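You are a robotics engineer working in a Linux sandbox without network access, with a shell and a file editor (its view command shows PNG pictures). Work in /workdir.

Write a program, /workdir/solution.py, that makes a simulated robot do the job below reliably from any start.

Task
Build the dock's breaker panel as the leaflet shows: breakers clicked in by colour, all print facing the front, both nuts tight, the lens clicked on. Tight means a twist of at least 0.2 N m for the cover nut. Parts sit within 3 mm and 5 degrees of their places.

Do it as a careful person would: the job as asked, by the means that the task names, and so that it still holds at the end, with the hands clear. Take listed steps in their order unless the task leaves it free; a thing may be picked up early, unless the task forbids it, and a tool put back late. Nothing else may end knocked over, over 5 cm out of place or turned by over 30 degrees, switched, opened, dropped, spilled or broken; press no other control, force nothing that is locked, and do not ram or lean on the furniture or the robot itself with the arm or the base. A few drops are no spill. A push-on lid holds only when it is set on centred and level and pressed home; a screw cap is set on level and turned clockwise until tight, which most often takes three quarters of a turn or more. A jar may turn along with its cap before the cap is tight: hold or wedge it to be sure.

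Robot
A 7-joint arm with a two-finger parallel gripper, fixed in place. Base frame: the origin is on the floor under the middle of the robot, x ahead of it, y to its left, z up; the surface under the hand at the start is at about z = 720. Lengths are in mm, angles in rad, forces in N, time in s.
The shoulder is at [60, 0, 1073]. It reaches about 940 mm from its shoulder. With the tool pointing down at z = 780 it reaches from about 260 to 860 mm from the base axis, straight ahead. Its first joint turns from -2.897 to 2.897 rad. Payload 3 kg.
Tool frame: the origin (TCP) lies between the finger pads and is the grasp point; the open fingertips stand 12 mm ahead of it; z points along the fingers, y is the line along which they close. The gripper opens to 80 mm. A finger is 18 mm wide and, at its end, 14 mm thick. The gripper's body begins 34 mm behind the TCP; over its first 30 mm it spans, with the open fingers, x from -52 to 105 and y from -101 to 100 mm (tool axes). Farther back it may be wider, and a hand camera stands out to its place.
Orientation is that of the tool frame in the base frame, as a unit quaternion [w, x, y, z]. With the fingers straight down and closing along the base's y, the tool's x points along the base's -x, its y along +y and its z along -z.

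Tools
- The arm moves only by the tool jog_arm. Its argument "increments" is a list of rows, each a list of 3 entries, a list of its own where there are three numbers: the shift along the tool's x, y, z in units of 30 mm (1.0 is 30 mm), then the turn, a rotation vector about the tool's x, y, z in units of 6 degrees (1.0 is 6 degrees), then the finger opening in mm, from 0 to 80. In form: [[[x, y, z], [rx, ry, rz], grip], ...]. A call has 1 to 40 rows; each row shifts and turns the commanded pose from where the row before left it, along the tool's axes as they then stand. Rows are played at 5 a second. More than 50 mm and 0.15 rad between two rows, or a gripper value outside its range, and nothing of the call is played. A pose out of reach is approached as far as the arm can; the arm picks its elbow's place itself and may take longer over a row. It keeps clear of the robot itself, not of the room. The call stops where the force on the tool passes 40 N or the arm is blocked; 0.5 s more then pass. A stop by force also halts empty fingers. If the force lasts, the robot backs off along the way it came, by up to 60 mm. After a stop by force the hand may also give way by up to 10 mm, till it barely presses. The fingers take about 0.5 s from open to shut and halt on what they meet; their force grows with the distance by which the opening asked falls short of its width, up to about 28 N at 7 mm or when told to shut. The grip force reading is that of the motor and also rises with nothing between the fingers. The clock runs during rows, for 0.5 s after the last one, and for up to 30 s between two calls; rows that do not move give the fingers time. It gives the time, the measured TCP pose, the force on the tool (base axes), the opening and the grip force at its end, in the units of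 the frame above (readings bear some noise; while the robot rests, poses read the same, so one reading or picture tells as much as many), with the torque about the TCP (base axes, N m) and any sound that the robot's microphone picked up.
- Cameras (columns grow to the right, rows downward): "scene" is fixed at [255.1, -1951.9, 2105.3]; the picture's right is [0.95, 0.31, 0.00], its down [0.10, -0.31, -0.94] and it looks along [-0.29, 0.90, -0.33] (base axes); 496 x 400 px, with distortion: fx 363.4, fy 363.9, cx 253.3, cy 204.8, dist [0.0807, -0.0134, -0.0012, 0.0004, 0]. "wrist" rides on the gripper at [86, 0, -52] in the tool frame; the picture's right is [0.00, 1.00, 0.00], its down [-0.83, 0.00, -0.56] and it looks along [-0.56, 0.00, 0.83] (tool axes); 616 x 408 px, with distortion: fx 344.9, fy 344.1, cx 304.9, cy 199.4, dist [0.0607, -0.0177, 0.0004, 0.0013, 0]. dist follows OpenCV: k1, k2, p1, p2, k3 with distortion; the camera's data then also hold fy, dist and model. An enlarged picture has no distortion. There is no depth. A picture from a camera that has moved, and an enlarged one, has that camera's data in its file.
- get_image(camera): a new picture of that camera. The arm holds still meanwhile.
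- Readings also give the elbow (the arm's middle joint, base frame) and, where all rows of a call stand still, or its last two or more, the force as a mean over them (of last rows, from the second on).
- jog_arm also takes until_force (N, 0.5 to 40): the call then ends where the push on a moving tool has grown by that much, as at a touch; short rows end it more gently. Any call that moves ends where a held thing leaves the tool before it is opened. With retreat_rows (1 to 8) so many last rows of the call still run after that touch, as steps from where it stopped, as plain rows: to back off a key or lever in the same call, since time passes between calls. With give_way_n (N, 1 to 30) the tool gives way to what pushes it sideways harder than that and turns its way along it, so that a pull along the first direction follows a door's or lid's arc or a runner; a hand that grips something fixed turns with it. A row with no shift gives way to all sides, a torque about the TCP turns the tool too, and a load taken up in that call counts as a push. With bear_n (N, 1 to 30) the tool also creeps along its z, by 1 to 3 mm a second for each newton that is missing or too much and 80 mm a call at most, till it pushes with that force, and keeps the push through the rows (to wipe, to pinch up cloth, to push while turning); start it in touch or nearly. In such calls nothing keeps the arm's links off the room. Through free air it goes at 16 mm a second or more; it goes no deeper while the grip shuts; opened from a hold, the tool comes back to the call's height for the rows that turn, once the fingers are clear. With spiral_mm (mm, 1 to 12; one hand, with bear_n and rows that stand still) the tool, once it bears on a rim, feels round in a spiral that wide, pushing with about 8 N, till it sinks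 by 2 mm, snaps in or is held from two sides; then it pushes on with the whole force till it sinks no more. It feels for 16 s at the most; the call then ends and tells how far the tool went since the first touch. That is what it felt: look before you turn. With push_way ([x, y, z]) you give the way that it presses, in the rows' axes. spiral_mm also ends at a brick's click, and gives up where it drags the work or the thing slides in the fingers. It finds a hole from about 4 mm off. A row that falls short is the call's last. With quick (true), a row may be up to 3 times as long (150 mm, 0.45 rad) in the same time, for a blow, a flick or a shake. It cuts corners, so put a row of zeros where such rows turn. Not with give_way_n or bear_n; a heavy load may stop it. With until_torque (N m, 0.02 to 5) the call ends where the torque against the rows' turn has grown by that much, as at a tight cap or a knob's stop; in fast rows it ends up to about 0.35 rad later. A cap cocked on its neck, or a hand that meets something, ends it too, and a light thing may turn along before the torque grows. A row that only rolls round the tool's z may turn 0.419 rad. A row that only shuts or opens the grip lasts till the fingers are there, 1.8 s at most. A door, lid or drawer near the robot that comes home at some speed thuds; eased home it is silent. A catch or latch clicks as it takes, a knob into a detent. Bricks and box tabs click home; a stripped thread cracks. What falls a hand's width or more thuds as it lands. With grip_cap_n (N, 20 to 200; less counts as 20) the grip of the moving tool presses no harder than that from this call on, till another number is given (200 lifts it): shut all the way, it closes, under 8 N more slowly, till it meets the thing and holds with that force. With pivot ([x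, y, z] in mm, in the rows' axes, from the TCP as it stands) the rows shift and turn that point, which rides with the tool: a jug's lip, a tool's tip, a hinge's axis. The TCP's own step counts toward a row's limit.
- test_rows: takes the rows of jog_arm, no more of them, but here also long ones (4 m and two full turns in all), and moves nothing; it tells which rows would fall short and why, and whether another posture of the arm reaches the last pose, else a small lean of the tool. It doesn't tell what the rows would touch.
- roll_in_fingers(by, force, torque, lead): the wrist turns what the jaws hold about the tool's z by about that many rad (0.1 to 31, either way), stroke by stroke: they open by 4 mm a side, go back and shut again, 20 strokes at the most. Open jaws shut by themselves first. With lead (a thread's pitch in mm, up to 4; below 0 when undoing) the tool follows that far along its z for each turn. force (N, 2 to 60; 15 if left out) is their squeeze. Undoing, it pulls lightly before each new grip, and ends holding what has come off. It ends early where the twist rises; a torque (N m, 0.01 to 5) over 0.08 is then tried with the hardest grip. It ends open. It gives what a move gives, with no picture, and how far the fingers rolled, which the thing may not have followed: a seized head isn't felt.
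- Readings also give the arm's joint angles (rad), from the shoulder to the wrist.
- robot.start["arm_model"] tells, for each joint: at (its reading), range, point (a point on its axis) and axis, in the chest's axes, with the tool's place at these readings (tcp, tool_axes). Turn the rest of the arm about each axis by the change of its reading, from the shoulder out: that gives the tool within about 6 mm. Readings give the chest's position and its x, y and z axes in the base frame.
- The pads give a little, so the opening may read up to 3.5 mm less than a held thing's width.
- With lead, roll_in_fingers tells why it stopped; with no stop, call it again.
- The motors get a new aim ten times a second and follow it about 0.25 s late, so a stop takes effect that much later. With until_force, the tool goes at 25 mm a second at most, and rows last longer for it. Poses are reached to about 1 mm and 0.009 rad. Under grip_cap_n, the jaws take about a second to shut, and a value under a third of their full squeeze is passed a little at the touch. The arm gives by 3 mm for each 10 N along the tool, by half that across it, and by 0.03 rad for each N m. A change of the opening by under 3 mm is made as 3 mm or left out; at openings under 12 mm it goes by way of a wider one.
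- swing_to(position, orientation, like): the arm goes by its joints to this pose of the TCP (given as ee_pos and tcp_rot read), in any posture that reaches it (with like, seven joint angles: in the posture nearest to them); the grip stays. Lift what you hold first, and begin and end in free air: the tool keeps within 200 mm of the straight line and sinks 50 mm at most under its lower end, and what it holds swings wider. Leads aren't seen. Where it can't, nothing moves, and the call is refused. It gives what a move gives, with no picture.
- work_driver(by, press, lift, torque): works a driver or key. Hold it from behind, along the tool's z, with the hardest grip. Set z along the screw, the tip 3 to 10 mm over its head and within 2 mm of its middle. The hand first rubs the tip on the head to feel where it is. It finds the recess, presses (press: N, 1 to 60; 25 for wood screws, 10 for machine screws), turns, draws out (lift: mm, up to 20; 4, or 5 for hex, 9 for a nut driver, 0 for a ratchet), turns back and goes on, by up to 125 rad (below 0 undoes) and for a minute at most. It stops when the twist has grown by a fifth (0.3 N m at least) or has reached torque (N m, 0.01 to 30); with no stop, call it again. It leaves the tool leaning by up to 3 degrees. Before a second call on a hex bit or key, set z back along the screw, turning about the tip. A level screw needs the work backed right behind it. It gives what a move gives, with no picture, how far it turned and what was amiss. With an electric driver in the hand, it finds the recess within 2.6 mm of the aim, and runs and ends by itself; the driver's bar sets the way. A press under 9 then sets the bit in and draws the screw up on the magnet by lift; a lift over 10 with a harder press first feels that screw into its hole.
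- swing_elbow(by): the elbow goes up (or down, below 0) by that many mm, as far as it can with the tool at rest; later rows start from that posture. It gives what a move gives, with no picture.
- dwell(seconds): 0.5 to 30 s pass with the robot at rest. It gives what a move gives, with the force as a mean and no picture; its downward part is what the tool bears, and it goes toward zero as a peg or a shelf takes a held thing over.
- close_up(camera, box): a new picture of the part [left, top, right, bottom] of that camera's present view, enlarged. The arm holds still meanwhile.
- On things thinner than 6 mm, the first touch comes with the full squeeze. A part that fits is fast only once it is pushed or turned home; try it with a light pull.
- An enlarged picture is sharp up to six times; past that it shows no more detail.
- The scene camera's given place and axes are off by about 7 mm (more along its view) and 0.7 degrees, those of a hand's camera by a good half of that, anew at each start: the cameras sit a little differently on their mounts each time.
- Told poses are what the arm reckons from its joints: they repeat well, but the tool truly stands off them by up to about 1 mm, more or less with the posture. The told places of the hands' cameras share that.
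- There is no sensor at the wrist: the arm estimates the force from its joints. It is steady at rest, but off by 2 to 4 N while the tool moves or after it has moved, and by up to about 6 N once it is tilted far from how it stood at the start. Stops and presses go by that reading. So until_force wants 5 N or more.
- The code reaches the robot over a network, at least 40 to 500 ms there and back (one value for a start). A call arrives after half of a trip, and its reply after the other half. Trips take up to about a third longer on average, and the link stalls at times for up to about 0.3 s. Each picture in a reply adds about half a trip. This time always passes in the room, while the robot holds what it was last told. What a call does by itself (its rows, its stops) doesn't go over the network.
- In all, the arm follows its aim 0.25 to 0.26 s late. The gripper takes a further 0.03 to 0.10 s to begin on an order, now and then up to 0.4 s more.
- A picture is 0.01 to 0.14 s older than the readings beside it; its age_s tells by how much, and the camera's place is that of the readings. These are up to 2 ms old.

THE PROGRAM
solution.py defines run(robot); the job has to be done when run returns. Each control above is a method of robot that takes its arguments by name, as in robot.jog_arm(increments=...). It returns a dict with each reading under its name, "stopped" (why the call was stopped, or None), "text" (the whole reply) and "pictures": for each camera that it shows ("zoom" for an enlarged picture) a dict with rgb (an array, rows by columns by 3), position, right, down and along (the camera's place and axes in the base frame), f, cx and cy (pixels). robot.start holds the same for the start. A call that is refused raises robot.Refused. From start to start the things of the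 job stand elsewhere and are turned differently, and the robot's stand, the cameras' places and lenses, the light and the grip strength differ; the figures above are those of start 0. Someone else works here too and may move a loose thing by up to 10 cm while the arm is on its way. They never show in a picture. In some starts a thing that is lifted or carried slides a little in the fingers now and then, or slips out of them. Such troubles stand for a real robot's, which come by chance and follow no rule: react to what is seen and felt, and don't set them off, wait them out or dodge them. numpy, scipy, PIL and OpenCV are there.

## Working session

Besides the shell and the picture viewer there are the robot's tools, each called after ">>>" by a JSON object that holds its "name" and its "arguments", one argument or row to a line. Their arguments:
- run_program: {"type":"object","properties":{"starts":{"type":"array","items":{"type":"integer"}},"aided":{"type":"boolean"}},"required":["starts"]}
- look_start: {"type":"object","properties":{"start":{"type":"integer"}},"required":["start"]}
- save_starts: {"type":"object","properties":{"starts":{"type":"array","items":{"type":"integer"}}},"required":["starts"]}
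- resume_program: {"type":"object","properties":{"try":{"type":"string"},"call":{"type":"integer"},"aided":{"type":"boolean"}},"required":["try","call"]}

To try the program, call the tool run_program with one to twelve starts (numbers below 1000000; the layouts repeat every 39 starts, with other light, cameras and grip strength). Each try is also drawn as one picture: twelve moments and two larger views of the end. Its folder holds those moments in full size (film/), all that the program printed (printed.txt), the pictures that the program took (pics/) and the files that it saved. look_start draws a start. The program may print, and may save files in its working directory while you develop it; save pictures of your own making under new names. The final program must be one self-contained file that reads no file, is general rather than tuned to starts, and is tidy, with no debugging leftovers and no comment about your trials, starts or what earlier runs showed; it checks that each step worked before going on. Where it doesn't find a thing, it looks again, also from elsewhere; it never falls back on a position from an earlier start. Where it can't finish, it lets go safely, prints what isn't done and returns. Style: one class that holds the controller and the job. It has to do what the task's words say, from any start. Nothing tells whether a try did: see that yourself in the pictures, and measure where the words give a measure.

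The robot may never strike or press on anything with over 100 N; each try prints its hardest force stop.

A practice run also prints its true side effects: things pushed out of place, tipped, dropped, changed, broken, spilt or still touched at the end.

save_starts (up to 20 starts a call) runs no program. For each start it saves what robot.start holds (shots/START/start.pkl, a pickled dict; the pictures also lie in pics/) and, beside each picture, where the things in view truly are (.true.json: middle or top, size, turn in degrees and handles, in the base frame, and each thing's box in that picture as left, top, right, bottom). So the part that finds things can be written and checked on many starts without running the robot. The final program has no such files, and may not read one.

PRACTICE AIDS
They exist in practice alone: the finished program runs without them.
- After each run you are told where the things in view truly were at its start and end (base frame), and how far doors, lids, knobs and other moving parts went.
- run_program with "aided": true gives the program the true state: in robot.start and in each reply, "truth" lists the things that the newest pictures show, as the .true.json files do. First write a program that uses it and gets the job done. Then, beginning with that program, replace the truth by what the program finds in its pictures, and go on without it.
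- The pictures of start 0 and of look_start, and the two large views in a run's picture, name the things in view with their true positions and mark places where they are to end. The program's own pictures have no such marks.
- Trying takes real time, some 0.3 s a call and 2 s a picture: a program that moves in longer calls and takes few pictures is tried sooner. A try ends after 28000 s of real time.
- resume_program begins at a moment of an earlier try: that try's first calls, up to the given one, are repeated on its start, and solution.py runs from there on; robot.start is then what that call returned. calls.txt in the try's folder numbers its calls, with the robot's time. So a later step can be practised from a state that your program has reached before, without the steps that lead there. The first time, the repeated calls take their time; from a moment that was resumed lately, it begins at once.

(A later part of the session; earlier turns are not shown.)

```bash
cd /workdir; ls; ls dev dev/src; cat dev/src/a_geometry.py dev/src/b_parts.py
```

```text
dev
pics
runs
shots
solution.py
start0
tab.py
tab2.py
dev:
base.py
com.py
g1.pkl
g1.py
g2.pkl
g2.py
g3.pkl
g3.py
g4.py
g5.py
geo.py
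kin.py
mont.py
mp.py
src
t_cal.py
t_col.py
t_loc.py
vis0.py

dev/src:
a_geometry.py
b_parts.py
c_vision.py
"""Builds the dock's breaker panel.

Every part is a known shape. The hand camera is calibrated on the case, the
shapes are fitted to its pictures, and each part is carried to its place by
the grasp that a height map of the table and the arm's reach allow.
Lengths are in mm and angles in degrees; a pose is a 4 x 4 matrix.
"""
from collections import namedtuple

import cv2
import numpy as np
from scipy.spatial.transform import Rotation


# ------------------------------------------------------------------ poses

def turn(axis, degrees):
    """A pose that only turns, about the axis 'x', 'y' or 'z'."""
    return pose(axes=Rotation.from_euler(axis, degrees, degrees=True).as_matrix())


def shift(x=0.0, y=0.0, z=0.0):
    """A pose that only shifts."""
    return pose((x, y, z))


def pose(position=(0, 0, 0), axes=np.eye(3)):
    result = np.eye(4)
    result[:3, :3], result[:3, 3] = axes, position
    return result


def nudge(step):
    """The pose of a small step: a shift and a rotation vector in rad."""
    return pose(step[:3], Rotation.from_rotvec(step[3:]).as_matrix())


def inverse(frame):
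    return np.linalg.inv(frame)


def carry(frames, points):
    """Points given in a frame, or in each of a stack of frames, in its parent."""
    return points @ np.swapaxes(frames[..., :3, :3], -1, -2) + frames[..., None, :3, 3]


def unit(vectors):
    return vectors / (np.linalg.norm(vectors, axis=-1, keepdims=True) + 1e-12)


def wrap(degrees, middle=0.0):
    return (degrees - middle + 180) % 360 - 180 + middle


def angle_between(first, second):
    return np.degrees(np.arccos(np.clip(unit(first) @ unit(second), -1, 1)))


def gap_between(first, second):
    """The distance and the angle between two poses."""
    cosine = (np.trace(first[:3, :3].T @ second[:3, :3]) - 1) / 2
    return (np.linalg.norm(first[:3, 3] - second[:3, 3]),
            np.degrees(np.arccos(np.clip(cosine, -1, 1))))


UP = np.array([0.0, 0.0, 1.0])
FINGERS_DOWN = turn('y', 180)
CAMERA = shift(86, 0, -52) @ turn('y', -34.2) @ turn('z', 90)


# ----------------------------------------------------------------- shapes

Solid = namedtuple('Solid', 'low high paint planes')
Shape = namedtuple('Shape', 'solids edges tangents flanks spots normals paints corners')


def solid(outline, bottom, top, paint, top_outline=None):
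    """A convex body between two level outlines."""
    top_outline = outline if top_outline is None else top_outline
    low = np.c_[outline, np.full(len(outline), bottom)]
    high = np.c_[top_outline, np.full(len(outline), top)]
    sides = unit(np.cross(np.roll(low, -1, 0) - low, high - low))
    planes = np.r_[np.c_[sides, (sides * low).sum(1)], [[0, 0, 1, top], [0, 0, -1, -bottom]]]
    return Solid(low, high, paint, planes)


def block(width, depth, bottom, top, paint, at=(0, 0)):
    square = np.array([[-1, -1], [1, -1], [1, 1], [-1, 1]]) / 2
    return solid(square * (width, depth) + at, bottom, top, paint)


def drum(radius, bottom, top, paint, at=(0, 0), top_radius=None, sides=12):
    angles = np.arange(sides) * 2 * np.pi / sides
    circle = np.c_[np.cos(angles), np.sin(angles)]
    return solid(circle * radius + at, bottom, top, paint, circle * (top_radius or radius) + at)


def walls(width, depth, thickness, bottom, top, paint, at=(0, 0)):
    """Four walls round a hollow of the given size."""
    return [part for side in (-0.5, 0.5) for part in (
        block(thickness, depth, bottom, top, paint, (at[0] + side * (width + thickness), at[1])),
        block(width + 2 * thickness, thickness, bottom, top, paint,
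              (at[0], at[1] + side * (depth + thickness))))]


def paint_inside(solids, points):
    """The paint of the solid that holds each point; '' in the air."""
    found = np.full(len(points), '', dtype='U8')
    for body in solids:
        found[(points @ body.planes[:, :3].T < body.planes[:, 3]).all(1)] = body.paint
    return found


def edge_points(body, solids, spacing):
    """Points on those edges of a solid that show, with tangents and flanks.

    The flanks are the normals of the two faces at an edge of a round side,
    which shows only as an outline; they are zero at a sharp edge.
    """
    count, normals = len(body.low), body.planes[:, :3]
    for k in range(count):
        after, before = (k + 1) % count, (k - 1) % count
        lines = [(body.high[k], body.high[after], normals[-2], False)]
        if body.high[k, 2] - body.low[k, 2] > 1.5:
            lines += [(body.low[k], body.low[after], normals[-1], False),
                      (body.low[k], body.high[k], normals[before], count > 4)]
        for start, end, other, rounded in lines:
            steps = max(1, round(np.linalg.norm(end - start) / spacing))
            points = start + np.outer((np.arange(steps) + 0.5) / steps, end - start)
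            first, second = (paint_inside(solids, points + 0.02 * side * (normals[k] - other))
                             for side in (1, -1))
            outer = paint_inside(solids, points + 0.02 * (normals[k] + other))
            flush = (outer == '') & ((first == body.paint) ^ (second == body.paint))
            buried = (outer != '') & (first != '') & (second != '')
            for point in points[~buried & (rounded | ~flush)]:
                yield point, unit(end - start), np.array([normals[k], other]) * rounded


def surface_points(body, solids, spacing):
    """Points on the open faces of a solid, with their normals and paint."""
    count = len(body.low)
    faces = [(body.low[k], body.low[(k + 1) % count], body.high[k], body.high[(k + 1) % count])
             for k in range(count)]
    faces += [ring[[0, count // 4, 3 * count // 4, count // 2]] for ring in (body.high, body.low)]
    for (a, b, c, d), normal in zip(faces, body.planes[:, :3]):
        steps = [round(np.linalg.norm(end - a) / spacing + 0.2) for end in (b, c)]
        s, t = (grid.reshape(-1, 1) for grid in np.meshgrid(
            *[(np.arange(n) + 0.5) / max(n, 1) for n in steps]))
        points = (a + s * (b - a)) * (1 - t) + (c + s * (d - c)) * t
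        for point in points[paint_inside(solids, points + 0.02 * normal) == '']:
            yield point, normal, body.paint


def shape(solids, spacing=2.0):
    edges = [item for body in solids for item in edge_points(body, solids, spacing)]
    spots = [item for body in solids for item in surface_points(body, solids, 1.6 * spacing)]
    corners = np.concatenate([np.r_[body.low, body.high] for body in solids])
    return Shape(solids, *map(np.array, zip(*edges)), *map(np.array, zip(*spots)), corners)


def hidden(solids, points, eye):
    """Which points the solids hide from the eye."""
    rays, result = unit(eye - points), np.zeros(len(points), bool)
    for body in solids:
        if body.high[0, 2] - body.low[0, 2] > 0.5:
            slope = rays @ body.planes[:, :3].T + 1e-9
            reach = (body.planes[:, 3] - 0.02 - points @ body.planes[:, :3].T) / slope
            enters = np.where(slope < 0, reach, 0).max(1)
            result |= enters < np.where(slope > 0, reach, np.inf).min(1)
    return result


# ------------------------------------------------------ the panel's parts
# The case's frame lies on the board under its middle: x to the right, y to
# the back. A part's frame lies under the middle of its foot, likewise.

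TABLE_Z, BOARD_Z = 720.0, 729.0
PITCH, FLOOR, RIM = 25.4, 4.0, 36.0
SLOTS = {'dark': -2.5 * PITCH, 'white': -PITCH, 'red': 0.0,
         'yellow': PITCH, 'blue': 2 * PITCH, 'green': 3 * PITCH}
STUDS = [(-103, -56), (103, 56)]
LAMP = (-95, 52)


def labels(y, depth, level):
    return [block(23.4 + PITCH * (paint == 'dark'), depth, level, level + 0.1, paint, (x, y))
            for paint, x in SLOTS.items()]


def case_solids():
    solids = [block(250, 160, 0, FLOOR, 'grey'), *walls(244, 154, 3, FLOOR, RIM, 'grey'),
              *labels(-35, 12, FLOOR)]
    for paint, x in SLOTS.items():
        solids += walls(21.6 + PITCH * (paint == 'dark'), 49.2, 1.9, FLOOR, 11.6, 'dark', (x, 0))
        solids.append(block(12, 24, FLOOR, FLOOR + 0.1, 'copper', (x, 0)))
    for length, y, paint in ((101.2, 55, 'white'), (71.2, -55, 'green')):
        solids += walls(length, 13.2, 3, FLOOR, 16, paint, (0, y))
        solids.append(block(length, 13.2, FLOOR, 8, paint, (0, y)))
    return solids + [drum(3, FLOOR, 52, 'grey', at) for at in STUDS]


def cover_solids():
    return [*(block(250, 61.6, 0, 3, 'grey', (0, y)) for y in (-49.2, 49.2)),
            *(block(35.2, 36.8, 0, 3, 'grey', (x, 0)) for x in (-107.4, 107.4)),
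            *(drum(3.6, 3, 3.1, 'dark', at) for at in STUDS), *labels(27, 10, 3),
            block(100, 24, 3, 3.1, 'yellow', (0, 56)), block(49, 11.6, 3, 26, 'dark', (0, -46)),
            drum(7.6, 3, 12, 'white', LAMP)]


def breaker_solids(paint):
    extra = PITCH * (paint == 'dark')
    if paint == 'white':
        top = block(9, 8, 41, 42.2, 'green', (0, 5))
    else:
        top = block(13.6 + extra, 9.5, 41, 48.8, 'grey' if extra else 'dark', (0, 4))
    return [block(20.4 + extra, 48, 0, 7.7, 'dark'), block(23.7 + extra, 53.6, 7.7, 15.6, 'dark'),
            block(23.7 + extra, 53.6, 15.6, 30.1, paint), block(23.3 + extra, 33.3, 30.1, 41, paint),
            top, *(drum(3.1, 30.1, 30.2, 'brass', (x, 22)) for x in {-extra / 2, extra / 2})]


def bar_solids(length, screws, paint):
    places = (np.arange(screws) - (screws - 1) / 2) * 13.55
    return [block(length, 12, 0, 16, paint), *(drum(3.3, 16, 17.4, 'steel', (x, 0)) for x in places)]


def nut_solids():
    return [drum(6, 0, 5, 'brass'), drum(13, 5, 16, 'brass'), drum(3.3, 16, 16.1, 'dark')]


def lens_solids():
    return [drum(12, 0, 13, 'orange', sides=20), drum(12, 13, 17, 'orange', top_radius=8, sides=20)]


def finger_solids(opening):
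    """The two fingers in the tool's frame, each a pad and a slanted shank."""
    solids = []
    for side in (-1, 1):
        pad = block(18, 14.5, -6, 12, 'dark', (0, side * (opening / 2 + 7.25)))
        root = block(21, 15, -34, -22, 'white', (0, side * (opening / 2 + 19)))
        solids += [pad, root, solid(root.low[:, :2], -22, -6, 'white', pad.low[:, :2])]
    return solids


# A kind of part: its shape; the paint and the place of its most telling patch;
# the ways it can rest; the turn about its z that leaves it as it was; and its seats.
Kind = namedtuple('Kind', 'shape paint patch rests period seats')
UPRIGHT, ON_SIDE, ON_END, UPSIDE_DOWN = np.eye(4), turn('y', 90), turn('x', 90), turn('x', 180)


def make_kinds():
    kinds = {'case': Kind(shape(case_solids(), 4), 'green', (0, -55, 12), [UPRIGHT], 360, [])}
    for paint, x in SLOTS.items():
        name = {'dark': 'double breaker', 'white': 'surge module'}.get(paint, paint + ' breaker')
        kinds[name] = Kind(shape(breaker_solids(paint)), paint, (0, 0, 28),
                           [UPRIGHT, ON_SIDE, ON_END, UPSIDE_DOWN], 360, [shift(x, 0, FLOOR)])
    for name, length, screws, paint, y in (('neutral bar', 100, 7, 'steel', 55),
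                                           ('ground bar', 70, 5, 'brass', -55)):
        kinds[name] = Kind(shape(bar_solids(length, screws, paint)), paint, (0, 0, 10),
                           [UPRIGHT, ON_END], 180, [shift(0, y, 8)])
    kinds['cover'] = Kind(shape(cover_solids(), 4), 'yellow', (0, 56, 3), [UPRIGHT], 360,
                          [shift(z=RIM)])
    kinds['nut'] = Kind(shape(nut_solids()), 'brass', (0, 0, 12), [UPRIGHT, UPSIDE_DOWN, ON_END],
                        30, [shift(*at, RIM + 3) for at in STUDS])
    kinds['lens'] = Kind(shape(lens_solids()), 'orange', (0, 0, 10), [UPRIGHT, UPSIDE_DOWN, ON_END],
                         18, [shift(*LAMP, RIM + 3)])
    return kinds
```

```bash
cd /workdir; cat dev/src/c_vision.py dev/kin.py
```

```text
# ----------------------------------------------------------------- vision

# Paints as log(red / green), log(blue / green) and log(brightness): middle and spread.
PAINTS = {
    'red': ((1.05, -0.15, 4.8), (0.30, 0.22, 0.7)),
    'yellow': ((0.15, -1.25, 5.1), (0.14, 0.40, 0.7)),
    'blue': ((-0.55, 0.65, 4.8), (0.28, 0.25, 0.7)),
    'green': ((-0.62, -0.45, 4.7), (0.22, 0.18, 0.7)),
    'orange': ((0.60, -1.10, 5.3), (0.18, 0.45, 0.6)),
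    'copper': ((0.46, -0.38, 5.1), (0.20, 0.18, 0.6)),
    'brass': ((0.22, -0.72, 5.1), (0.15, 0.24, 0.6)),
    'steel': ((0.07, -0.05, 5.0), (0.08, 0.11, 0.5)),
    'white': ((0.03, -0.04, 5.3), (0.07, 0.08, 0.3)),
    'grey': ((0.00, 0.00, 4.9), (0.06, 0.08, 0.45)),
    'dark': ((0.02, 0.00, 3.6), (0.13, 0.14, 0.5)),
    'wood': ((0.18, -0.29, 5.0), (0.07, 0.09, 0.5)),
    'table': ((-0.14, -0.07, 4.7), (0.06, 0.07, 0.5)),
}
PAINT_INDEX = {paint: k for k, paint in enumerate(PAINTS)}

View = namedtuple('View', 'told focal centre colours image clear paints grain')
Sighting = namedtuple('Sighting', 'view points planes weights')


def make_view(picture, opening, distance, cast):
    """Prepares a picture of things at about that distance, taken with that colour cast.

    clear marks what the fingers leave in sight, paints tells how much each
    pixel looks like each paint, and grain gives the way that edges run.
    """
    axes = np.array([picture[name] for name in ('right', 'down', 'along')]).T
    rgb = np.asarray(picture['rgb'], np.float32)[..., :3]
    image = cv2.GaussianBlur(16 * np.sqrt(rgb + 4), (0, 0), 0.8)
    logs = np.log(cv2.GaussianBlur(rgb, (0, 0), 0.8) + 10)
    colours = np.dstack([logs[..., 0] - logs[..., 1], logs[..., 2] - logs[..., 1], logs.max(2)])
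    likeness = np.dstack([
        np.exp(-0.5 * np.square((colours - np.float32(np.add(middle, cast))) / np.float32(spread)).sum(2))
        for middle, spread in PAINTS.values()])
    paints = likeness / (likeness + likeness[..., -2:].sum(2, keepdims=True) + 0.06)
    dy, dx = np.gradient(image, axis=(0, 1))
    grain = np.dstack([(dy * dy - dx * dx).sum(2), -2 * (dx * dy).sum(2)])
    grain /= (dx * dx + dy * dy).sum(2, keepdims=True) + 25
    blur = max(1.0, 1.2 * picture['f'] / distance)
    view = View(pose(picture['position'], Rotation.from_matrix(axes).as_matrix()), float(picture['f']),
                np.float32([picture['cx'], picture['cy']]), colours, image,
                np.pad(np.ones(np.subtract(rgb.shape[:2], 4), np.uint8), 2), paints,
                cv2.GaussianBlur(grain, (0, 0), blur) * max(1.0, 0.7 * blur))
    for body in finger_solids(opening):
        mask_out(view, carry(inverse(CAMERA), np.r_[body.low, body.high]), 3.0)
    return view


def mask_out(view, corners, margin):
    """Marks a convex body, given in the camera's frame, as hiding what lies behind it."""
    around = margin * np.array([[1, 0, 0], [-1, 0, 0], [0, 1, 0], [0, -1, 0]])
    outline = pixels(view, (corners[:, None] + around).reshape(-1, 3))
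    cv2.fillConvexPoly(view.clear, cv2.convexHull(np.int32(np.clip(outline, -9000, 9000))), 0)


def pixels(view, points):
    """Where points, given in the camera's frame, show in the picture."""
    return points[..., :2] * (view.focal / np.maximum(points[..., 2:], 1)) + view.centre


def lookup(image, places, *layer):
    rows = np.clip(places[..., 1] + 0.5, 0, image.shape[0] - 1).astype(np.intp)
    columns = np.clip(places[..., 0] + 0.5, 0, image.shape[1] - 1).astype(np.intp)
    return image[(rows, columns, *layer)]


def nearest_edges(view, places, normals, reach):
    """The offset along each normal to a clear edge nearby, and how clear it is (0 to 1)."""
    offsets = np.arange(-int(reach) - 3, int(reach) + 4)
    line = places[:, None] + offsets[:, None] * normals[:, None]
    across = (normals[:, ::-1] * (1, -1))[:, None]
    profile = sum(cv2.remap(view.image, np.float32(line + side * across), None, cv2.INTER_LINEAR,
                            borderMode=cv2.BORDER_REPLICATE) for side in (-1.5, 0, 1.5)) / 3
    slope = np.linalg.norm(profile[:, 2:] - profile[:, :-2], axis=2) / 2
    before, here, after, offsets = slope[:, :-2], slope[:, 1:-1], slope[:, 2:], offsets[2:-2]
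    clarity = np.where((here >= before) & (here > after) & (here > 1.5), here / (here + 4), 0)
    best = np.arange(len(places)), (clarity * np.exp(-(offsets / reach) ** 2)).argmax(1)
    bend = np.minimum((before - 2 * here + after)[best], -1e-3)
    return offsets[best[1]] + np.clip((before - after)[best] / (2 * bend), -1, 1), clarity[best]


def in_sight(view, mount, form, frame, points, others):
    """Which points of a shape neither it, nor the fingers, nor other things hide."""
    camera = view.told @ mount
    seen = lookup(view.clear, pixels(view, carry(inverse(camera) @ frame, points))) > 0
    for other, place in [(form, frame), *others]:
        local = inverse(place)
        seen[seen] = ~hidden(other.solids, carry(local @ frame, points[seen]), (local @ camera)[:3, 3])
    return seen


def edges_in_sight(view, mount, form, frame, others):
    eye = (inverse(frame) @ view.told @ mount)[:3, 3]
    facing = np.einsum('nfk,nk->nf', form.flanks, eye - form.edges)
    return (facing.prod(1) <= 0) & in_sight(view, mount, form, frame, form.edges, others)


def sight(view, mount, form, frame, shown, reach):
    """Matches a shape's edges to the picture's: each point should lie in a plane through the eye."""
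    local = inverse(view.told @ mount) @ frame
    points = form.edges[shown]
    if not len(points):
        return Sighting(view, points, points, np.zeros(0))
    seen = carry(local, points)
    places = pixels(view, seen)
    along = unit(pixels(view, carry(local, points + 0.1 * form.tangents[shown])) - places)
    normals = along[:, ::-1] * (1, -1)
    reach = max(1.5, reach * view.focal / np.median(seen[:, 2]))
    offsets, clarity = nearest_edges(view, places, normals, reach)
    rays = (places + offsets[:, None] * normals - view.centre) / view.focal
    return Sighting(view, points, unit(np.c_[normals, -(normals * rays).sum(1)]), clarity)


def misses(sighting, mount, frame):
    return (carry(inverse(sighting.view.told @ mount) @ frame, sighting.points) * sighting.planes).sum(1)


def adjust(sightings, mount, frame, axes, play, moved, scale):
    """One robust least-squares step of a thing's pose and of the camera's mount.

    The thing shifts along and turns about the given axes; play holds how far
    each of the twelve values may be off (mm and degrees), moved their steps so far.
    """
    stiffness = (np.maximum(play, 1e-4) * np.tile(np.repeat([1, np.pi / 180], 3), 2)) ** -2.0
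    matrix, pull = np.diag(stiffness), stiffness * moved
    for sighting in sightings:
        camera, planes = sighting.view.told @ mount, sighting.planes
        miss = misses(sighting, mount, frame)
        turned = planes @ (inverse(axes) @ camera)[:3, :3].T
        slopes = np.c_[turned, np.cross(carry(inverse(axes) @ frame, sighting.points), turned), -planes,
                       -np.cross(carry(inverse(camera) @ frame, sighting.points), planes)]
        weights = sighting.weights / (1 + (miss / scale) ** 2) * 1000 / max(len(miss), 100)
        matrix += slopes.T @ (slopes * weights[:, None])
        pull += slopes.T @ (miss * weights)
    step = -np.linalg.solve(matrix, pull)
    return mount @ nudge(step[6:]), axes @ nudge(step[:6]) @ inverse(axes) @ frame, moved + step


def fit(views, mount, form, frame, play, reaches, others=(), axes=None):
    """Draws a shape onto the edges in the pictures, looking for them ever nearer."""
    if axes is None:
        axes = pose(carry(frame, form.corners).mean(0))
    play, moved = np.r_[play, np.zeros(12 - len(play))], np.zeros(12)
    for k, reach in enumerate(reaches):
        if k in (0, len(reaches) - 2):
            shown = [edges_in_sight(view, mount, form, frame, others) for view in views]
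        sightings = [sight(view, mount, form, frame, mask, reach) for view, mask in zip(views, shown)]
        for _ in range(2):
            mount, frame, moved = adjust(sightings, mount, frame, axes, play, moved, reach / 4)
    return frame, mount


def agreement(views, mount, form, frame, others=()):
    """How well the pictures bear out a shape's edges and paints at a pose, from 0 to 1."""
    edges, paints, names = [], [], []
    for view in views:
        local = inverse(view.told @ mount) @ frame
        sighting = sight(view, mount, form, frame, edges_in_sight(view, mount, form, frame, others), 1)
        slack = max(0.5, 0.8 * local[2, 3] / view.focal)
        edges += list(np.minimum(1.5 * sighting.weights, 1)
                      * np.exp(-(misses(sighting, mount, frame) / slack) ** 2))
        shown = (unit(inverse(local)[:3, 3] - form.spots) * form.normals).sum(1) > 0.25
        shown[shown] = in_sight(view, mount, form, frame, form.spots[shown], others)
        layers = np.array([PAINT_INDEX[paint] for paint in form.paints[shown]], int)
        paints += list(lookup(view.paints, pixels(view, carry(local, form.spots[shown])), layers))
        names += list(layers)
    if len(edges) < 25 or len(paints) < 10:
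        return 0.0
    weights = np.bincount(names)[names] ** -0.5
    return np.mean(edges) * np.sqrt(np.average(paints, weights=weights))


def evenly(mask, count):
    indices = np.flatnonzero(mask)
    return np.random.default_rng(0).permutation(indices)[:count]


def rough_scores(views, mount, form, rest, frames):
    """A quick score of many poses, from the paints and edges that show from above."""
    eye = rest[2, :3] * 1e4
    top = (form.normals @ rest[2, :3] > 0.3) & ~hidden(form.solids, form.spots, eye)
    spots = np.concatenate([evenly(top & (form.paints == paint), 2 + int(np.sqrt(count)))
                            for paint, count in zip(*np.unique(form.paints[top], return_counts=True))])
    layers = np.array([PAINT_INDEX[paint] for paint in form.paints[spots]])
    edges = evenly((np.abs(form.tangents @ rest[2, :3]) < 0.5) & ~hidden(form.solids, form.edges, eye)
                   & ((form.flanks @ rest[2, :3]).prod(1) <= 0), 60)
    sums = np.zeros((4, len(frames)))
    for view in views:
        local = np.float32(inverse(view.told @ mount) @ frames)
        near = np.abs(pixels(view, local[:, :3, 3]) - np.array(view.clear.shape[::-1]) / 2)
        near = (near < np.array(view.clear.shape[::-1]) * 0.6).all(1)
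        places = pixels(view, carry(local[near], np.float32(form.spots[spots])))
        clear = lookup(view.clear, places)
        sums[:2, near] += (clear * lookup(view.paints, places, layers)).mean(1), clear.mean(1)
        places = pixels(view, carry(local[near], np.float32(form.edges[edges])))
        x, y = np.moveaxis(local[near, :2, :3] @ np.float32(form.tangents[edges].T), 1, 0)
        grain, clear = lookup(view.grain, places), lookup(view.clear, places)
        along = grain[..., 0] * (x * x - y * y) + grain[..., 1] * 2 * x * y
        sums[2:, near] += (clear * along).mean(1), clear.mean(1)
    return sums[0] / (sums[1] + 0.15) * (0.25 + sums[2] / (sums[3] + 0.15))


def guesses(views, mount, kind, ground, rest, keep):
    """Likely poses of a part that rests in the given way on one of the ground points."""
    form, random = kind.shape, np.random.default_rng(0)
    lying = shift(z=-carry(rest, form.corners)[:, 2].min()) @ rest
    patch = carry(lying, np.array([kind.patch]))[0]
    lying = shift(-patch[0], -patch[1]) @ lying
    sums = np.zeros((2, len(ground)))
    for view in views:
        places = pixels(view, carry(inverse(view.told @ mount), ground + patch[2] * UP))
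        likeness = cv2.blur(np.ascontiguousarray(view.paints[..., PAINT_INDEX[kind.paint]]), (5, 5))
        sums += lookup(view.clear, places) * np.array([lookup(likeness, places), np.ones(len(ground))])
    likeness = sums[0] / (sums[1] + 0.1)
    ground = ground[evenly(likeness > max(0.2, 0.5 * likeness.max(initial=0)), 500)]
    if not len(ground):
        return []
    size = np.ptp(form.corners[:, :2], axis=0).max()
    step = min(15.0, 800 / size)
    yaws = np.arange(0, kind.period if rest is UPRIGHT else 360, step)
    states = np.c_[np.repeat(ground, len(yaws), 0), np.tile(yaws, len(ground))]
    for spread in (2.0, 1.2, 0.7, 0):
        frames = np.tile(np.eye(4), (len(states), 1, 1))
        frames[:, :3, :3] = Rotation.from_rotvec(np.outer(states[:, 3], UP), degrees=True).as_matrix()
        frames[:, :3, 3] = states[:, :3]
        frames = frames @ lying
        order = np.argsort(-rough_scores(views, mount, form, rest, frames))
        if spread:
            best = states[order[:120]]
            jitter = random.normal(size=(10, *best.shape)) * (1, 1, 0, step / 4) * spread
            states = np.r_[best, (best + jitter).reshape(-1, 4)]
    found = []
    for frame in frames[order[:400]]:
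        gaps = [gap_between(frame, other) for other in found]
        if len(found) < keep and all(far > 6 or (turned > 25 and kind.period > 90) for far, turned in gaps):
            found.append(frame)
    return found


LEVEL, LEANING = (9, 9, 0.3, 0.2, 0.2, 20), (9, 9, 6, 12, 12, 20)


def settle(views, mount, kind, frame, others):
    """Fits a resting part, level or leaning and either way round. Gives its score and pose."""
    form = kind.shape
    level, _ = fit(views, mount, form, frame, LEVEL, (4, 3, 2, 1.2, 0.8), others)
    leaning, _ = fit(views, mount, form, level, LEANING, (4, 3, 3, 2, 2, 1.2, 0.8), others)
    score, frame = max((agreement(views, mount, form, level, others), level),
                       (0.93 * agreement(views, mount, form, leaning, others), leaning),
                       key=lambda item: item[0])
    if kind.period == 360:
        other, _ = fit(views, mount, form, frame @ turn('z', 180), LEVEL, (1.2, 0.8), others)
        other_score = agreement(views, mount, form, other, others)
        if other_score > agreement(views, mount, form, frame, others):
            return other_score, other
    return score, frame


def locate(views, mount, kind, ground, others=(), rests=None):
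    """The best score and pose of a part that rests on one of the ground points."""
    rough = [fit(views, mount, kind.shape, frame, LEVEL, (4, 2.5, 1.5))[0]
             for rest in rests or kind.rests for frame in guesses(views, mount, kind, ground, rest, 3)]
    rough.sort(key=lambda frame: -agreement(views, mount, kind.shape, frame, others))
    return max((settle(views, mount, kind, frame, others) for frame in rough[:3]),
               key=lambda item: item[0], default=(0.0, None))


def calibrate(views, form, frames):
    """The camera's mount and a thing's pose, from the poses that it seems to have in each view."""
    mount, frame, moved = np.eye(4), frames[0], np.zeros(12)
    sightings = [sight(view, mount, form, own, edges_in_sight(view, mount, form, own, ()), 1)
                 for view, own in zip(views, frames)]
    play = np.array([30, 30, 8, 1, 1, 10, 8, 8, 8, 1, 1, 1])
    for scale in (20, 10, 3, 1, 0.5):
        mount, frame, moved = adjust(sightings, mount, frame, pose(frame[:3, 3]), play, moved, scale)
    level = shift(*frame[:2, 3], BOARD_Z) @ turn('z', yaw_of(frame))
    return fit(views, mount, form, level, (9, 9, 0.3, 0.05, 0.05, 5, 8, 8, 8, 1, 1, 1),
               (2, 1.5, 1, 0.8, 0.6))


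def yaw_of(frame):
    return np.degrees(np.arctan2(frame[1, 0], frame[0, 0]))


def grid(frame, left, right, front, back, spacing):
    """Points over a rectangle in a frame's level plane."""
    x, y = np.meshgrid(np.arange(left, right, spacing), np.arange(front, back, spacing))
    return carry(frame, np.c_[x.ravel(), y.ravel(), np.zeros(x.size)])

import numpy as np, cv2, pickle
from scipy.spatial.transform import Rotation

def turn(axis, degrees):
    return Rotation.from_euler(axis, degrees, degrees=True).as_matrix()
def pose(position=(0, 0, 0), axes=np.eye(3)):
    result = np.eye(4); result[:3, :3], result[:3, 3] = axes, position
    return result
def wrap(degrees, middle=0.0):
    return (degrees - middle + 180) % 360 - 180 + middle
DOWN=np.diag([-1.,1,-1])
CAMERA=pose((86,0,-52),np.array([[0,1,0],[-.8268,0,-.5624],[-.5624,0,.8268]]).T)
def forward(arm, joints):
    count = len(joints)
    frame = np.tile(np.eye(4), (count, 1, 1)); points=[]; axes=[]
    for k in range(7):
        point, axis = arm['point'][k], arm['axis'][k]
        points.append(frame[:, :3, :3] @ point + frame[:, :3, 3]); axes.append(frame[:, :3, :3] @ axis)
        step = np.tile(np.eye(4), (count, 1, 1))
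        step[:, :3, :3] = Rotation.from_rotvec(np.outer(joints[:, k] - arm['at'][k], axis)).as_matrix()
        step[:, :3, 3] = point - step[:, :3, :3] @ point
        frame = frame @ step
    return frame @ arm['tool'], np.stack(points, 1), np.stack(axes, 1)
def inverse(arm, tools):
    wrist = tools[:, :3, 3] - 210 * tools[:, :3, 2] - arm['point'][0]
    bearing = np.arctan2(wrist[:, 1], wrist[:, 0])
    heading = np.arctan2(-tools[:, 0, 1], tools[:, 1, 1])
    joints = np.tile([0, .3, 0, 1.9, 0, 1., 0], (len(tools), 1))
    joints[:, 0] = bearing
    joints[:, 6] = np.radians(wrap(np.degrees(bearing - heading), np.degrees(arm['range'][6].mean())))
    free = [0, 1, 3, 4, 5, 6]
    for _ in range(25):
        now, points, axes = forward(arm, joints)
        miss = np.c_[tools[:, :3, 3] - now[:, :3, 3], 300 * Rotation.from_matrix(tools[:, :3, :3] @ now[:, :3, :3].transpose(0, 2, 1)).as_rotvec()]
        jac = np.concatenate([np.cross(axes, now[:, None, :3, 3] - points), 300 * axes], 2)[:, free]
        step = np.linalg.solve(jac @ jac.transpose(0, 2, 1) + 200 * np.eye(6), jac @ miss[..., None])[..., 0]
        joints[:, free] += step / np.maximum(1, np.abs(step).max(1, keepdims=True) / .4)
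    joints[:, 6] = np.radians(wrap(np.degrees(joints[:, 6]), np.degrees(arm['range'][6].mean())))
    room = np.minimum(joints - arm['range'][:, 0], arm['range'][:, 1] - joints).min(1)
    room = np.minimum(room, np.minimum(joints[:, 3] - .55, joints[:, 5] - .1))
    return joints, np.where(np.linalg.norm(miss, axis=1) < 1, room, -1)
def arm_of(start):
    m=start['arm_model']; chest=pose(start['chest position'],np.array(start['chest axes']).T)
    ax=np.array(m['axis'])@chest[:3,:3].T
    return dict(at=np.array(m['at']),range=np.array(m['range']),point=np.array(m['point'])@chest[:3,:3].T+chest[:3,3],axis=ax/np.linalg.norm(ax,axis=1)[:,None],
        tool=chest@pose(m['tcp'],Rotation.from_matrix(np.array(m['tool_axes']).T).as_matrix()))
```

```bash
cd /workdir; cat solution.py; cat dev/com.py dev/t_loc.py dev/t_cal.py
```

```text
import numpy as np, cv2, pickle
from scipy.spatial.transform import Rotation

def turn(axis, degrees):
    return Rotation.from_euler(axis, degrees, degrees=True).as_matrix()
def pose(position=(0, 0, 0), axes=np.eye(3)):
    result = np.eye(4); result[:3, :3], result[:3, 3] = axes, position
    return result
def wrap(degrees, middle=0.0):
    return (degrees - middle + 180) % 360 - 180 + middle
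DOWN=np.diag([-1.,1,-1])
CAMERA=pose((86,0,-52),np.array([[0,1,0],[-.8268,0,-.5624],[-.5624,0,.8268]]).T)
def forward(arm, joints):
    count = len(joints)
    frame = np.tile(np.eye(4), (count, 1, 1)); points=[]; axes=[]
    for k in range(7):
        point, axis = arm['point'][k], arm['axis'][k]
        points.append(frame[:, :3, :3] @ point + frame[:, :3, 3]); axes.append(frame[:, :3, :3] @ axis)
        step = np.tile(np.eye(4), (count, 1, 1))
        step[:, :3, :3] = Rotation.from_rotvec(np.outer(joints[:, k] - arm['at'][k], axis)).as_matrix()
        step[:, :3, 3] = point - step[:, :3, :3] @ point
        frame = frame @ step
    return frame @ arm['tool'], np.stack(points, 1), np.stack(axes, 1)
def inverse(arm, tools):
    wrist = tools[:, :3, 3] - 210 * tools[:, :3, 2] - arm['point'][0]
    bearing = np.arctan2(wrist[:, 1], wrist[:, 0])
    heading = np.arctan2(-tools[:, 0, 1], tools[:, 1, 1])
    joints = np.tile([0, .3, 0, 1.9, 0, 1., 0], (len(tools), 1))
    joints[:, 0] = bearing
    joints[:, 6] = np.radians(wrap(np.degrees(bearing - heading), np.degrees(arm['range'][6].mean())))
    free = [0, 1, 3, 4, 5, 6]
    for _ in range(25):
        now, points, axes = forward(arm, joints)
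        miss = np.c_[tools[:, :3, 3] - now[:, :3, 3], 300 * Rotation.from_matrix(tools[:, :3, :3] @ now[:, :3, :3].transpose(0, 2, 1)).as_rotvec()]
        jac = np.concatenate([np.cross(axes, now[:, None, :3, 3] - points), 300 * axes], 2)[:, free]
        step = np.linalg.solve(jac @ jac.transpose(0, 2, 1) + 200 * np.eye(6), jac @ miss[..., None])[..., 0]
        joints[:, free] += step / np.maximum(1, np.abs(step).max(1, keepdims=True) / .4)
    joints[:, 6] = np.radians(wrap(np.degrees(joints[:, 6]), np.degrees(arm['range'][6].mean())))
    room = np.minimum(joints - arm['range'][:, 0], arm['range'][:, 1] - joints).min(1)
    room = np.minimum(room, np.minimum(joints[:, 3] - .55, joints[:, 5] - .1))
    return joints, np.where(np.linalg.norm(miss, axis=1) < 1, room, -1)
def arm_of(start):
    m=start['arm_model']; chest=pose(start['chest position'],np.array(start['chest axes']).T)
    ax=np.array(m['axis'])@chest[:3,:3].T
    return dict(at=np.array(m['at']),range=np.array(m['range']),point=np.array(m['point'])@chest[:3,:3].T+chest[:3,3],axis=ax/np.linalg.norm(ax,axis=1)[:,None],
        tool=chest@pose(m['tcp'],Rotation.from_matrix(np.array(m['tool_axes']).T).as_matrix()))
def run(robot):
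    arm=arm_of(robot.start); views=[]; truth={}
    def note(o):
        for t in o.get('truth',[]): truth[(t['name'],tuple(t['centre']))]=t
    note(robot.start)
    def look(target,dist,el,rho,tag):
        az=np.degrees(np.arctan2(target[1],target[0]-60))
        c=[(abs(wrap(r-rho))/30+abs(e-el)/4,r,e) for r in range(-120,240,15) for e in range(50,105,5)]; c.sort()
        T=[]
        for _,r,e in c:
            H=pose(axes=turn('z',az+r)@turn('y',e-55.8)@DOWN); C=H@CAMERA
            H[:3,3]=np.array(target)-dist*C[:3,2]-C[:3,3]; T.append(H)
        T=np.array(T); q,room=inverse(arm,T); k=np.argmax(room>.2)
        qq=Rotation.from_matrix(T[k,:3,:3]).as_quat()
        o=robot.swing_to(position=T[k,:3,3].tolist(),orientation=[qq[3],*qq[:3]],like=q[k].tolist())
        if o['stopped']: print(tag,c[k][1:],o['t'],(np.array(o['ee_pos'])-T[k,:3,3]).round(1),(np.array(o['joint angles'])-q[k]).round(2),o['stopped'])
        o=robot.get_image(camera='wrist'); note(o); views.append(dict(o['pictures']['wrist'],tag=tag))
    look([560,100,729],520,75,0,'find')
    t=[t for t in truth.values() if t['name']=='panel cover'][0]; F=pose((*t['centre'][:2],729),turn('z',t['yaw']))@pose((-280,-60,0))
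    at=lambda u,v:(F@[u,v,0,1])[:3]
    for rho,el,d in ((0,70,330),(90,85,260),(180,70,230),(-90,60,260)): look(at(0,0),d,el,rho,'cal')
    for u,v in ((-290,0),(-150,-90),(-150,90),(60,0),(280,-20)): look(at(u,v),370,90,150,'survey')
    pickle.dump(dict(views=views,truth=list(truth.values()),F=F),open('data.pkl','wb'))
import pickle,glob,time,sys
exec(open('src/a_geometry.py').read()+open('src/b_parts.py').read()+open('src/c_vision.py').read())
np.set_printoptions(precision=2,suppress=True,linewidth=200)
K=make_kinds()
def undist(P):
    if 'dist' in P:
        K=np.array([[P['f'],0,P['cx']],[0,P['fy'],P['cy']],[0,0,1]]); K2=K.copy(); K2[1,1]=P['f']
        P=dict(P,rgb=cv2.undistort(P['rgb'],K,P['dist'],None,K2)); del P['dist']
    return P
def vec(T): return np.r_[T[:3,3],Rotation.from_matrix(T[:3,:3]).as_rotvec(degrees=True)]
def overlay(v,mount,items,scale=1):
    im=np.clip((v.image/16)**2-4,0,255).astype('u1')[...,::-1].copy(); im[v.clear==0]//=2
    im=cv2.resize(im,None,fx=scale,fy=scale,interpolation=cv2.INTER_CUBIC)
    for form,T in items:
        m=edges_in_sight(v,mount,form,T,())
        for x,y in np.int32((pixels(v,carry(inverse(v.told@mount)@T,form.edges[m]))+.5)*scale): im[y,x]=(255,0,255)
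    return im
import pickle,glob,time,sys
exec(open('src/a_geometry.py').read()+open('src/b_parts.py').read()+open('src/c_vision.py').read())
np.set_printoptions(precision=2,suppress=True)
K=make_kinds()
def undist(P):
    if 'dist' in P:
        K=np.array([[P['f'],0,P['cx']],[0,P['fy'],P['cy']],[0,0,1]]); K2=K.copy(); K2[1,1]=P['f']
        P=dict(P,rgb=cv2.undistort(P['rgb'],K,P['dist'],None,K2)); del P['dist']
    return P
NM={'panel cover':'cover','cover nut':'nut','lamp lens':'lens'}
for f in sorted(glob.glob('../runs/00[78]_*/data.pkl'))[int(sys.argv[1]):int(sys.argv[2])]:
    t0=time.time(); d=pickle.load(open(f,'rb')); cast=(.07,-.09,0); I=np.eye(4)
    V=[make_view(undist(P),80,330,cast) for P in d['views']]
    s,T=locate(V[:1],I,K['case'],grid(shift(z=729),100,1000,-600,900,5)); print(f,'find',round(s,2),None if T is None else (inverse(d['F'])@T)[:3,3],round(time.time()-t0,1))
    r=[locate([v],I,K['case'],grid(d['F'],-60,60,-90,-20,4)) for v in V[1:5]]
    F,mount=calibrate(V[1:5],K['case'].shape,[x[1] for x in r])
    print('  cal',np.array([x[0] for x in r]),(inverse(d['F'])@F)[:3,3],round(yaw_of(inverse(d['F'])@F),2),mount[:3,3],np.array([agreement([v],mount,K['case'].shape,F) for v in V[1:]]),round(time.time()-t0,1))
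    G=grid(F,-440,440,-230,210,3); L=carry(inverse(F),G); G[:,2]=np.where((L[:,0]>-390)&(L[:,0]<410)&(L[:,1]>-112)&(L[:,1]<172),729,720)
    oth=[(K['case'].shape,F)]; free=~((abs(L[:,0])<130)&(abs(L[:,1])<85)); out=[]
    for n in ['cover','red breaker','blue breaker','green breaker','yellow breaker','double breaker','surge module','lens','nut','nut','ground bar','neutral bar']:
        s,T=locate(V[5:],mount,K[n],G[free]+(n=='cover')*10*UP,oth,K[n].rests[:2 if 'r' in n[-1] or 'mod' in n else 1])
        if T is None: out.append(n+' NONE'); continue
        co=K[n].shape.corners; c=carry(T,(co.min(0)+co.max(0))[None]/2)[0]
        tt=min([t for t in d['truth'] if NM.get(t['name'],t['name'])==n],key=lambda t:np.linalg.norm(c-t['centre']))
        e=np.linalg.norm(c-tt['centre']); tilt=angle_between(T[:3,2],UP); dy=wrap(yaw_of(T)-tt['yaw'])
        if n in('nut','lens') or tt['tilt']: dy=0
        if 'bar' in n: dy=wrap(2*dy)/2
        out.append(f"{n[:3]} {s:.2f}"+(f" !!e{e:.1f} t{tilt:.0f}/{tt['tilt']} y{dy:.0f}" if e>1.6 or abs(tilt-tt['tilt'])>2 or abs(dy)>2 else ''))
        oth.append((K[n].shape,T)); q=carry(inverse(T),G+10*UP); free&=~((q>co.min(0)-(2,2,15))&(q<co.max(0)+(2,2,15))).all(1)
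    print('  ',', '.join(out),round(time.time()-t0,1))
exec(open('com.py').read())
for f in sorted(glob.glob('../runs/00[78]_*/data.pkl'))[2:4]:
    d=pickle.load(open(f,'rb')); cast=(.07,-.09,0); I=np.eye(4); S=K['case'].shape
    V=[make_view(undist(P),80,330,cast) for P in d['views']][1:]
    r=[locate([v],I,K['case'],grid(d['F'],-60,60,-90,-20,4)) for v in V]
    for idx in ([0,1,2,3],[0,1,2,3,5,6,7]):
        F,mount=calibrate([V[i] for i in idx],S,[r[i][1] for i in idx])
        print(f,vec(inverse(d['F'])@F),vec(mount))
        for k in range(2):
            F,mount=fit([V[i] for i in idx],mount,S,F,(9,9,.3,.05,.05,5,8,8,8,1,1,1),(1.5,1,.8,.6)); print('   again',vec(inverse(d['F'])@F),vec(mount))
    for v in V:
        G,_=fit([v],mount,S,F,(9,9,9,5,5,5),(3,2,1,.8,.6)); print('    ',vec(inverse(F)@G),round(agreement([v],mount,S,G),2))
```

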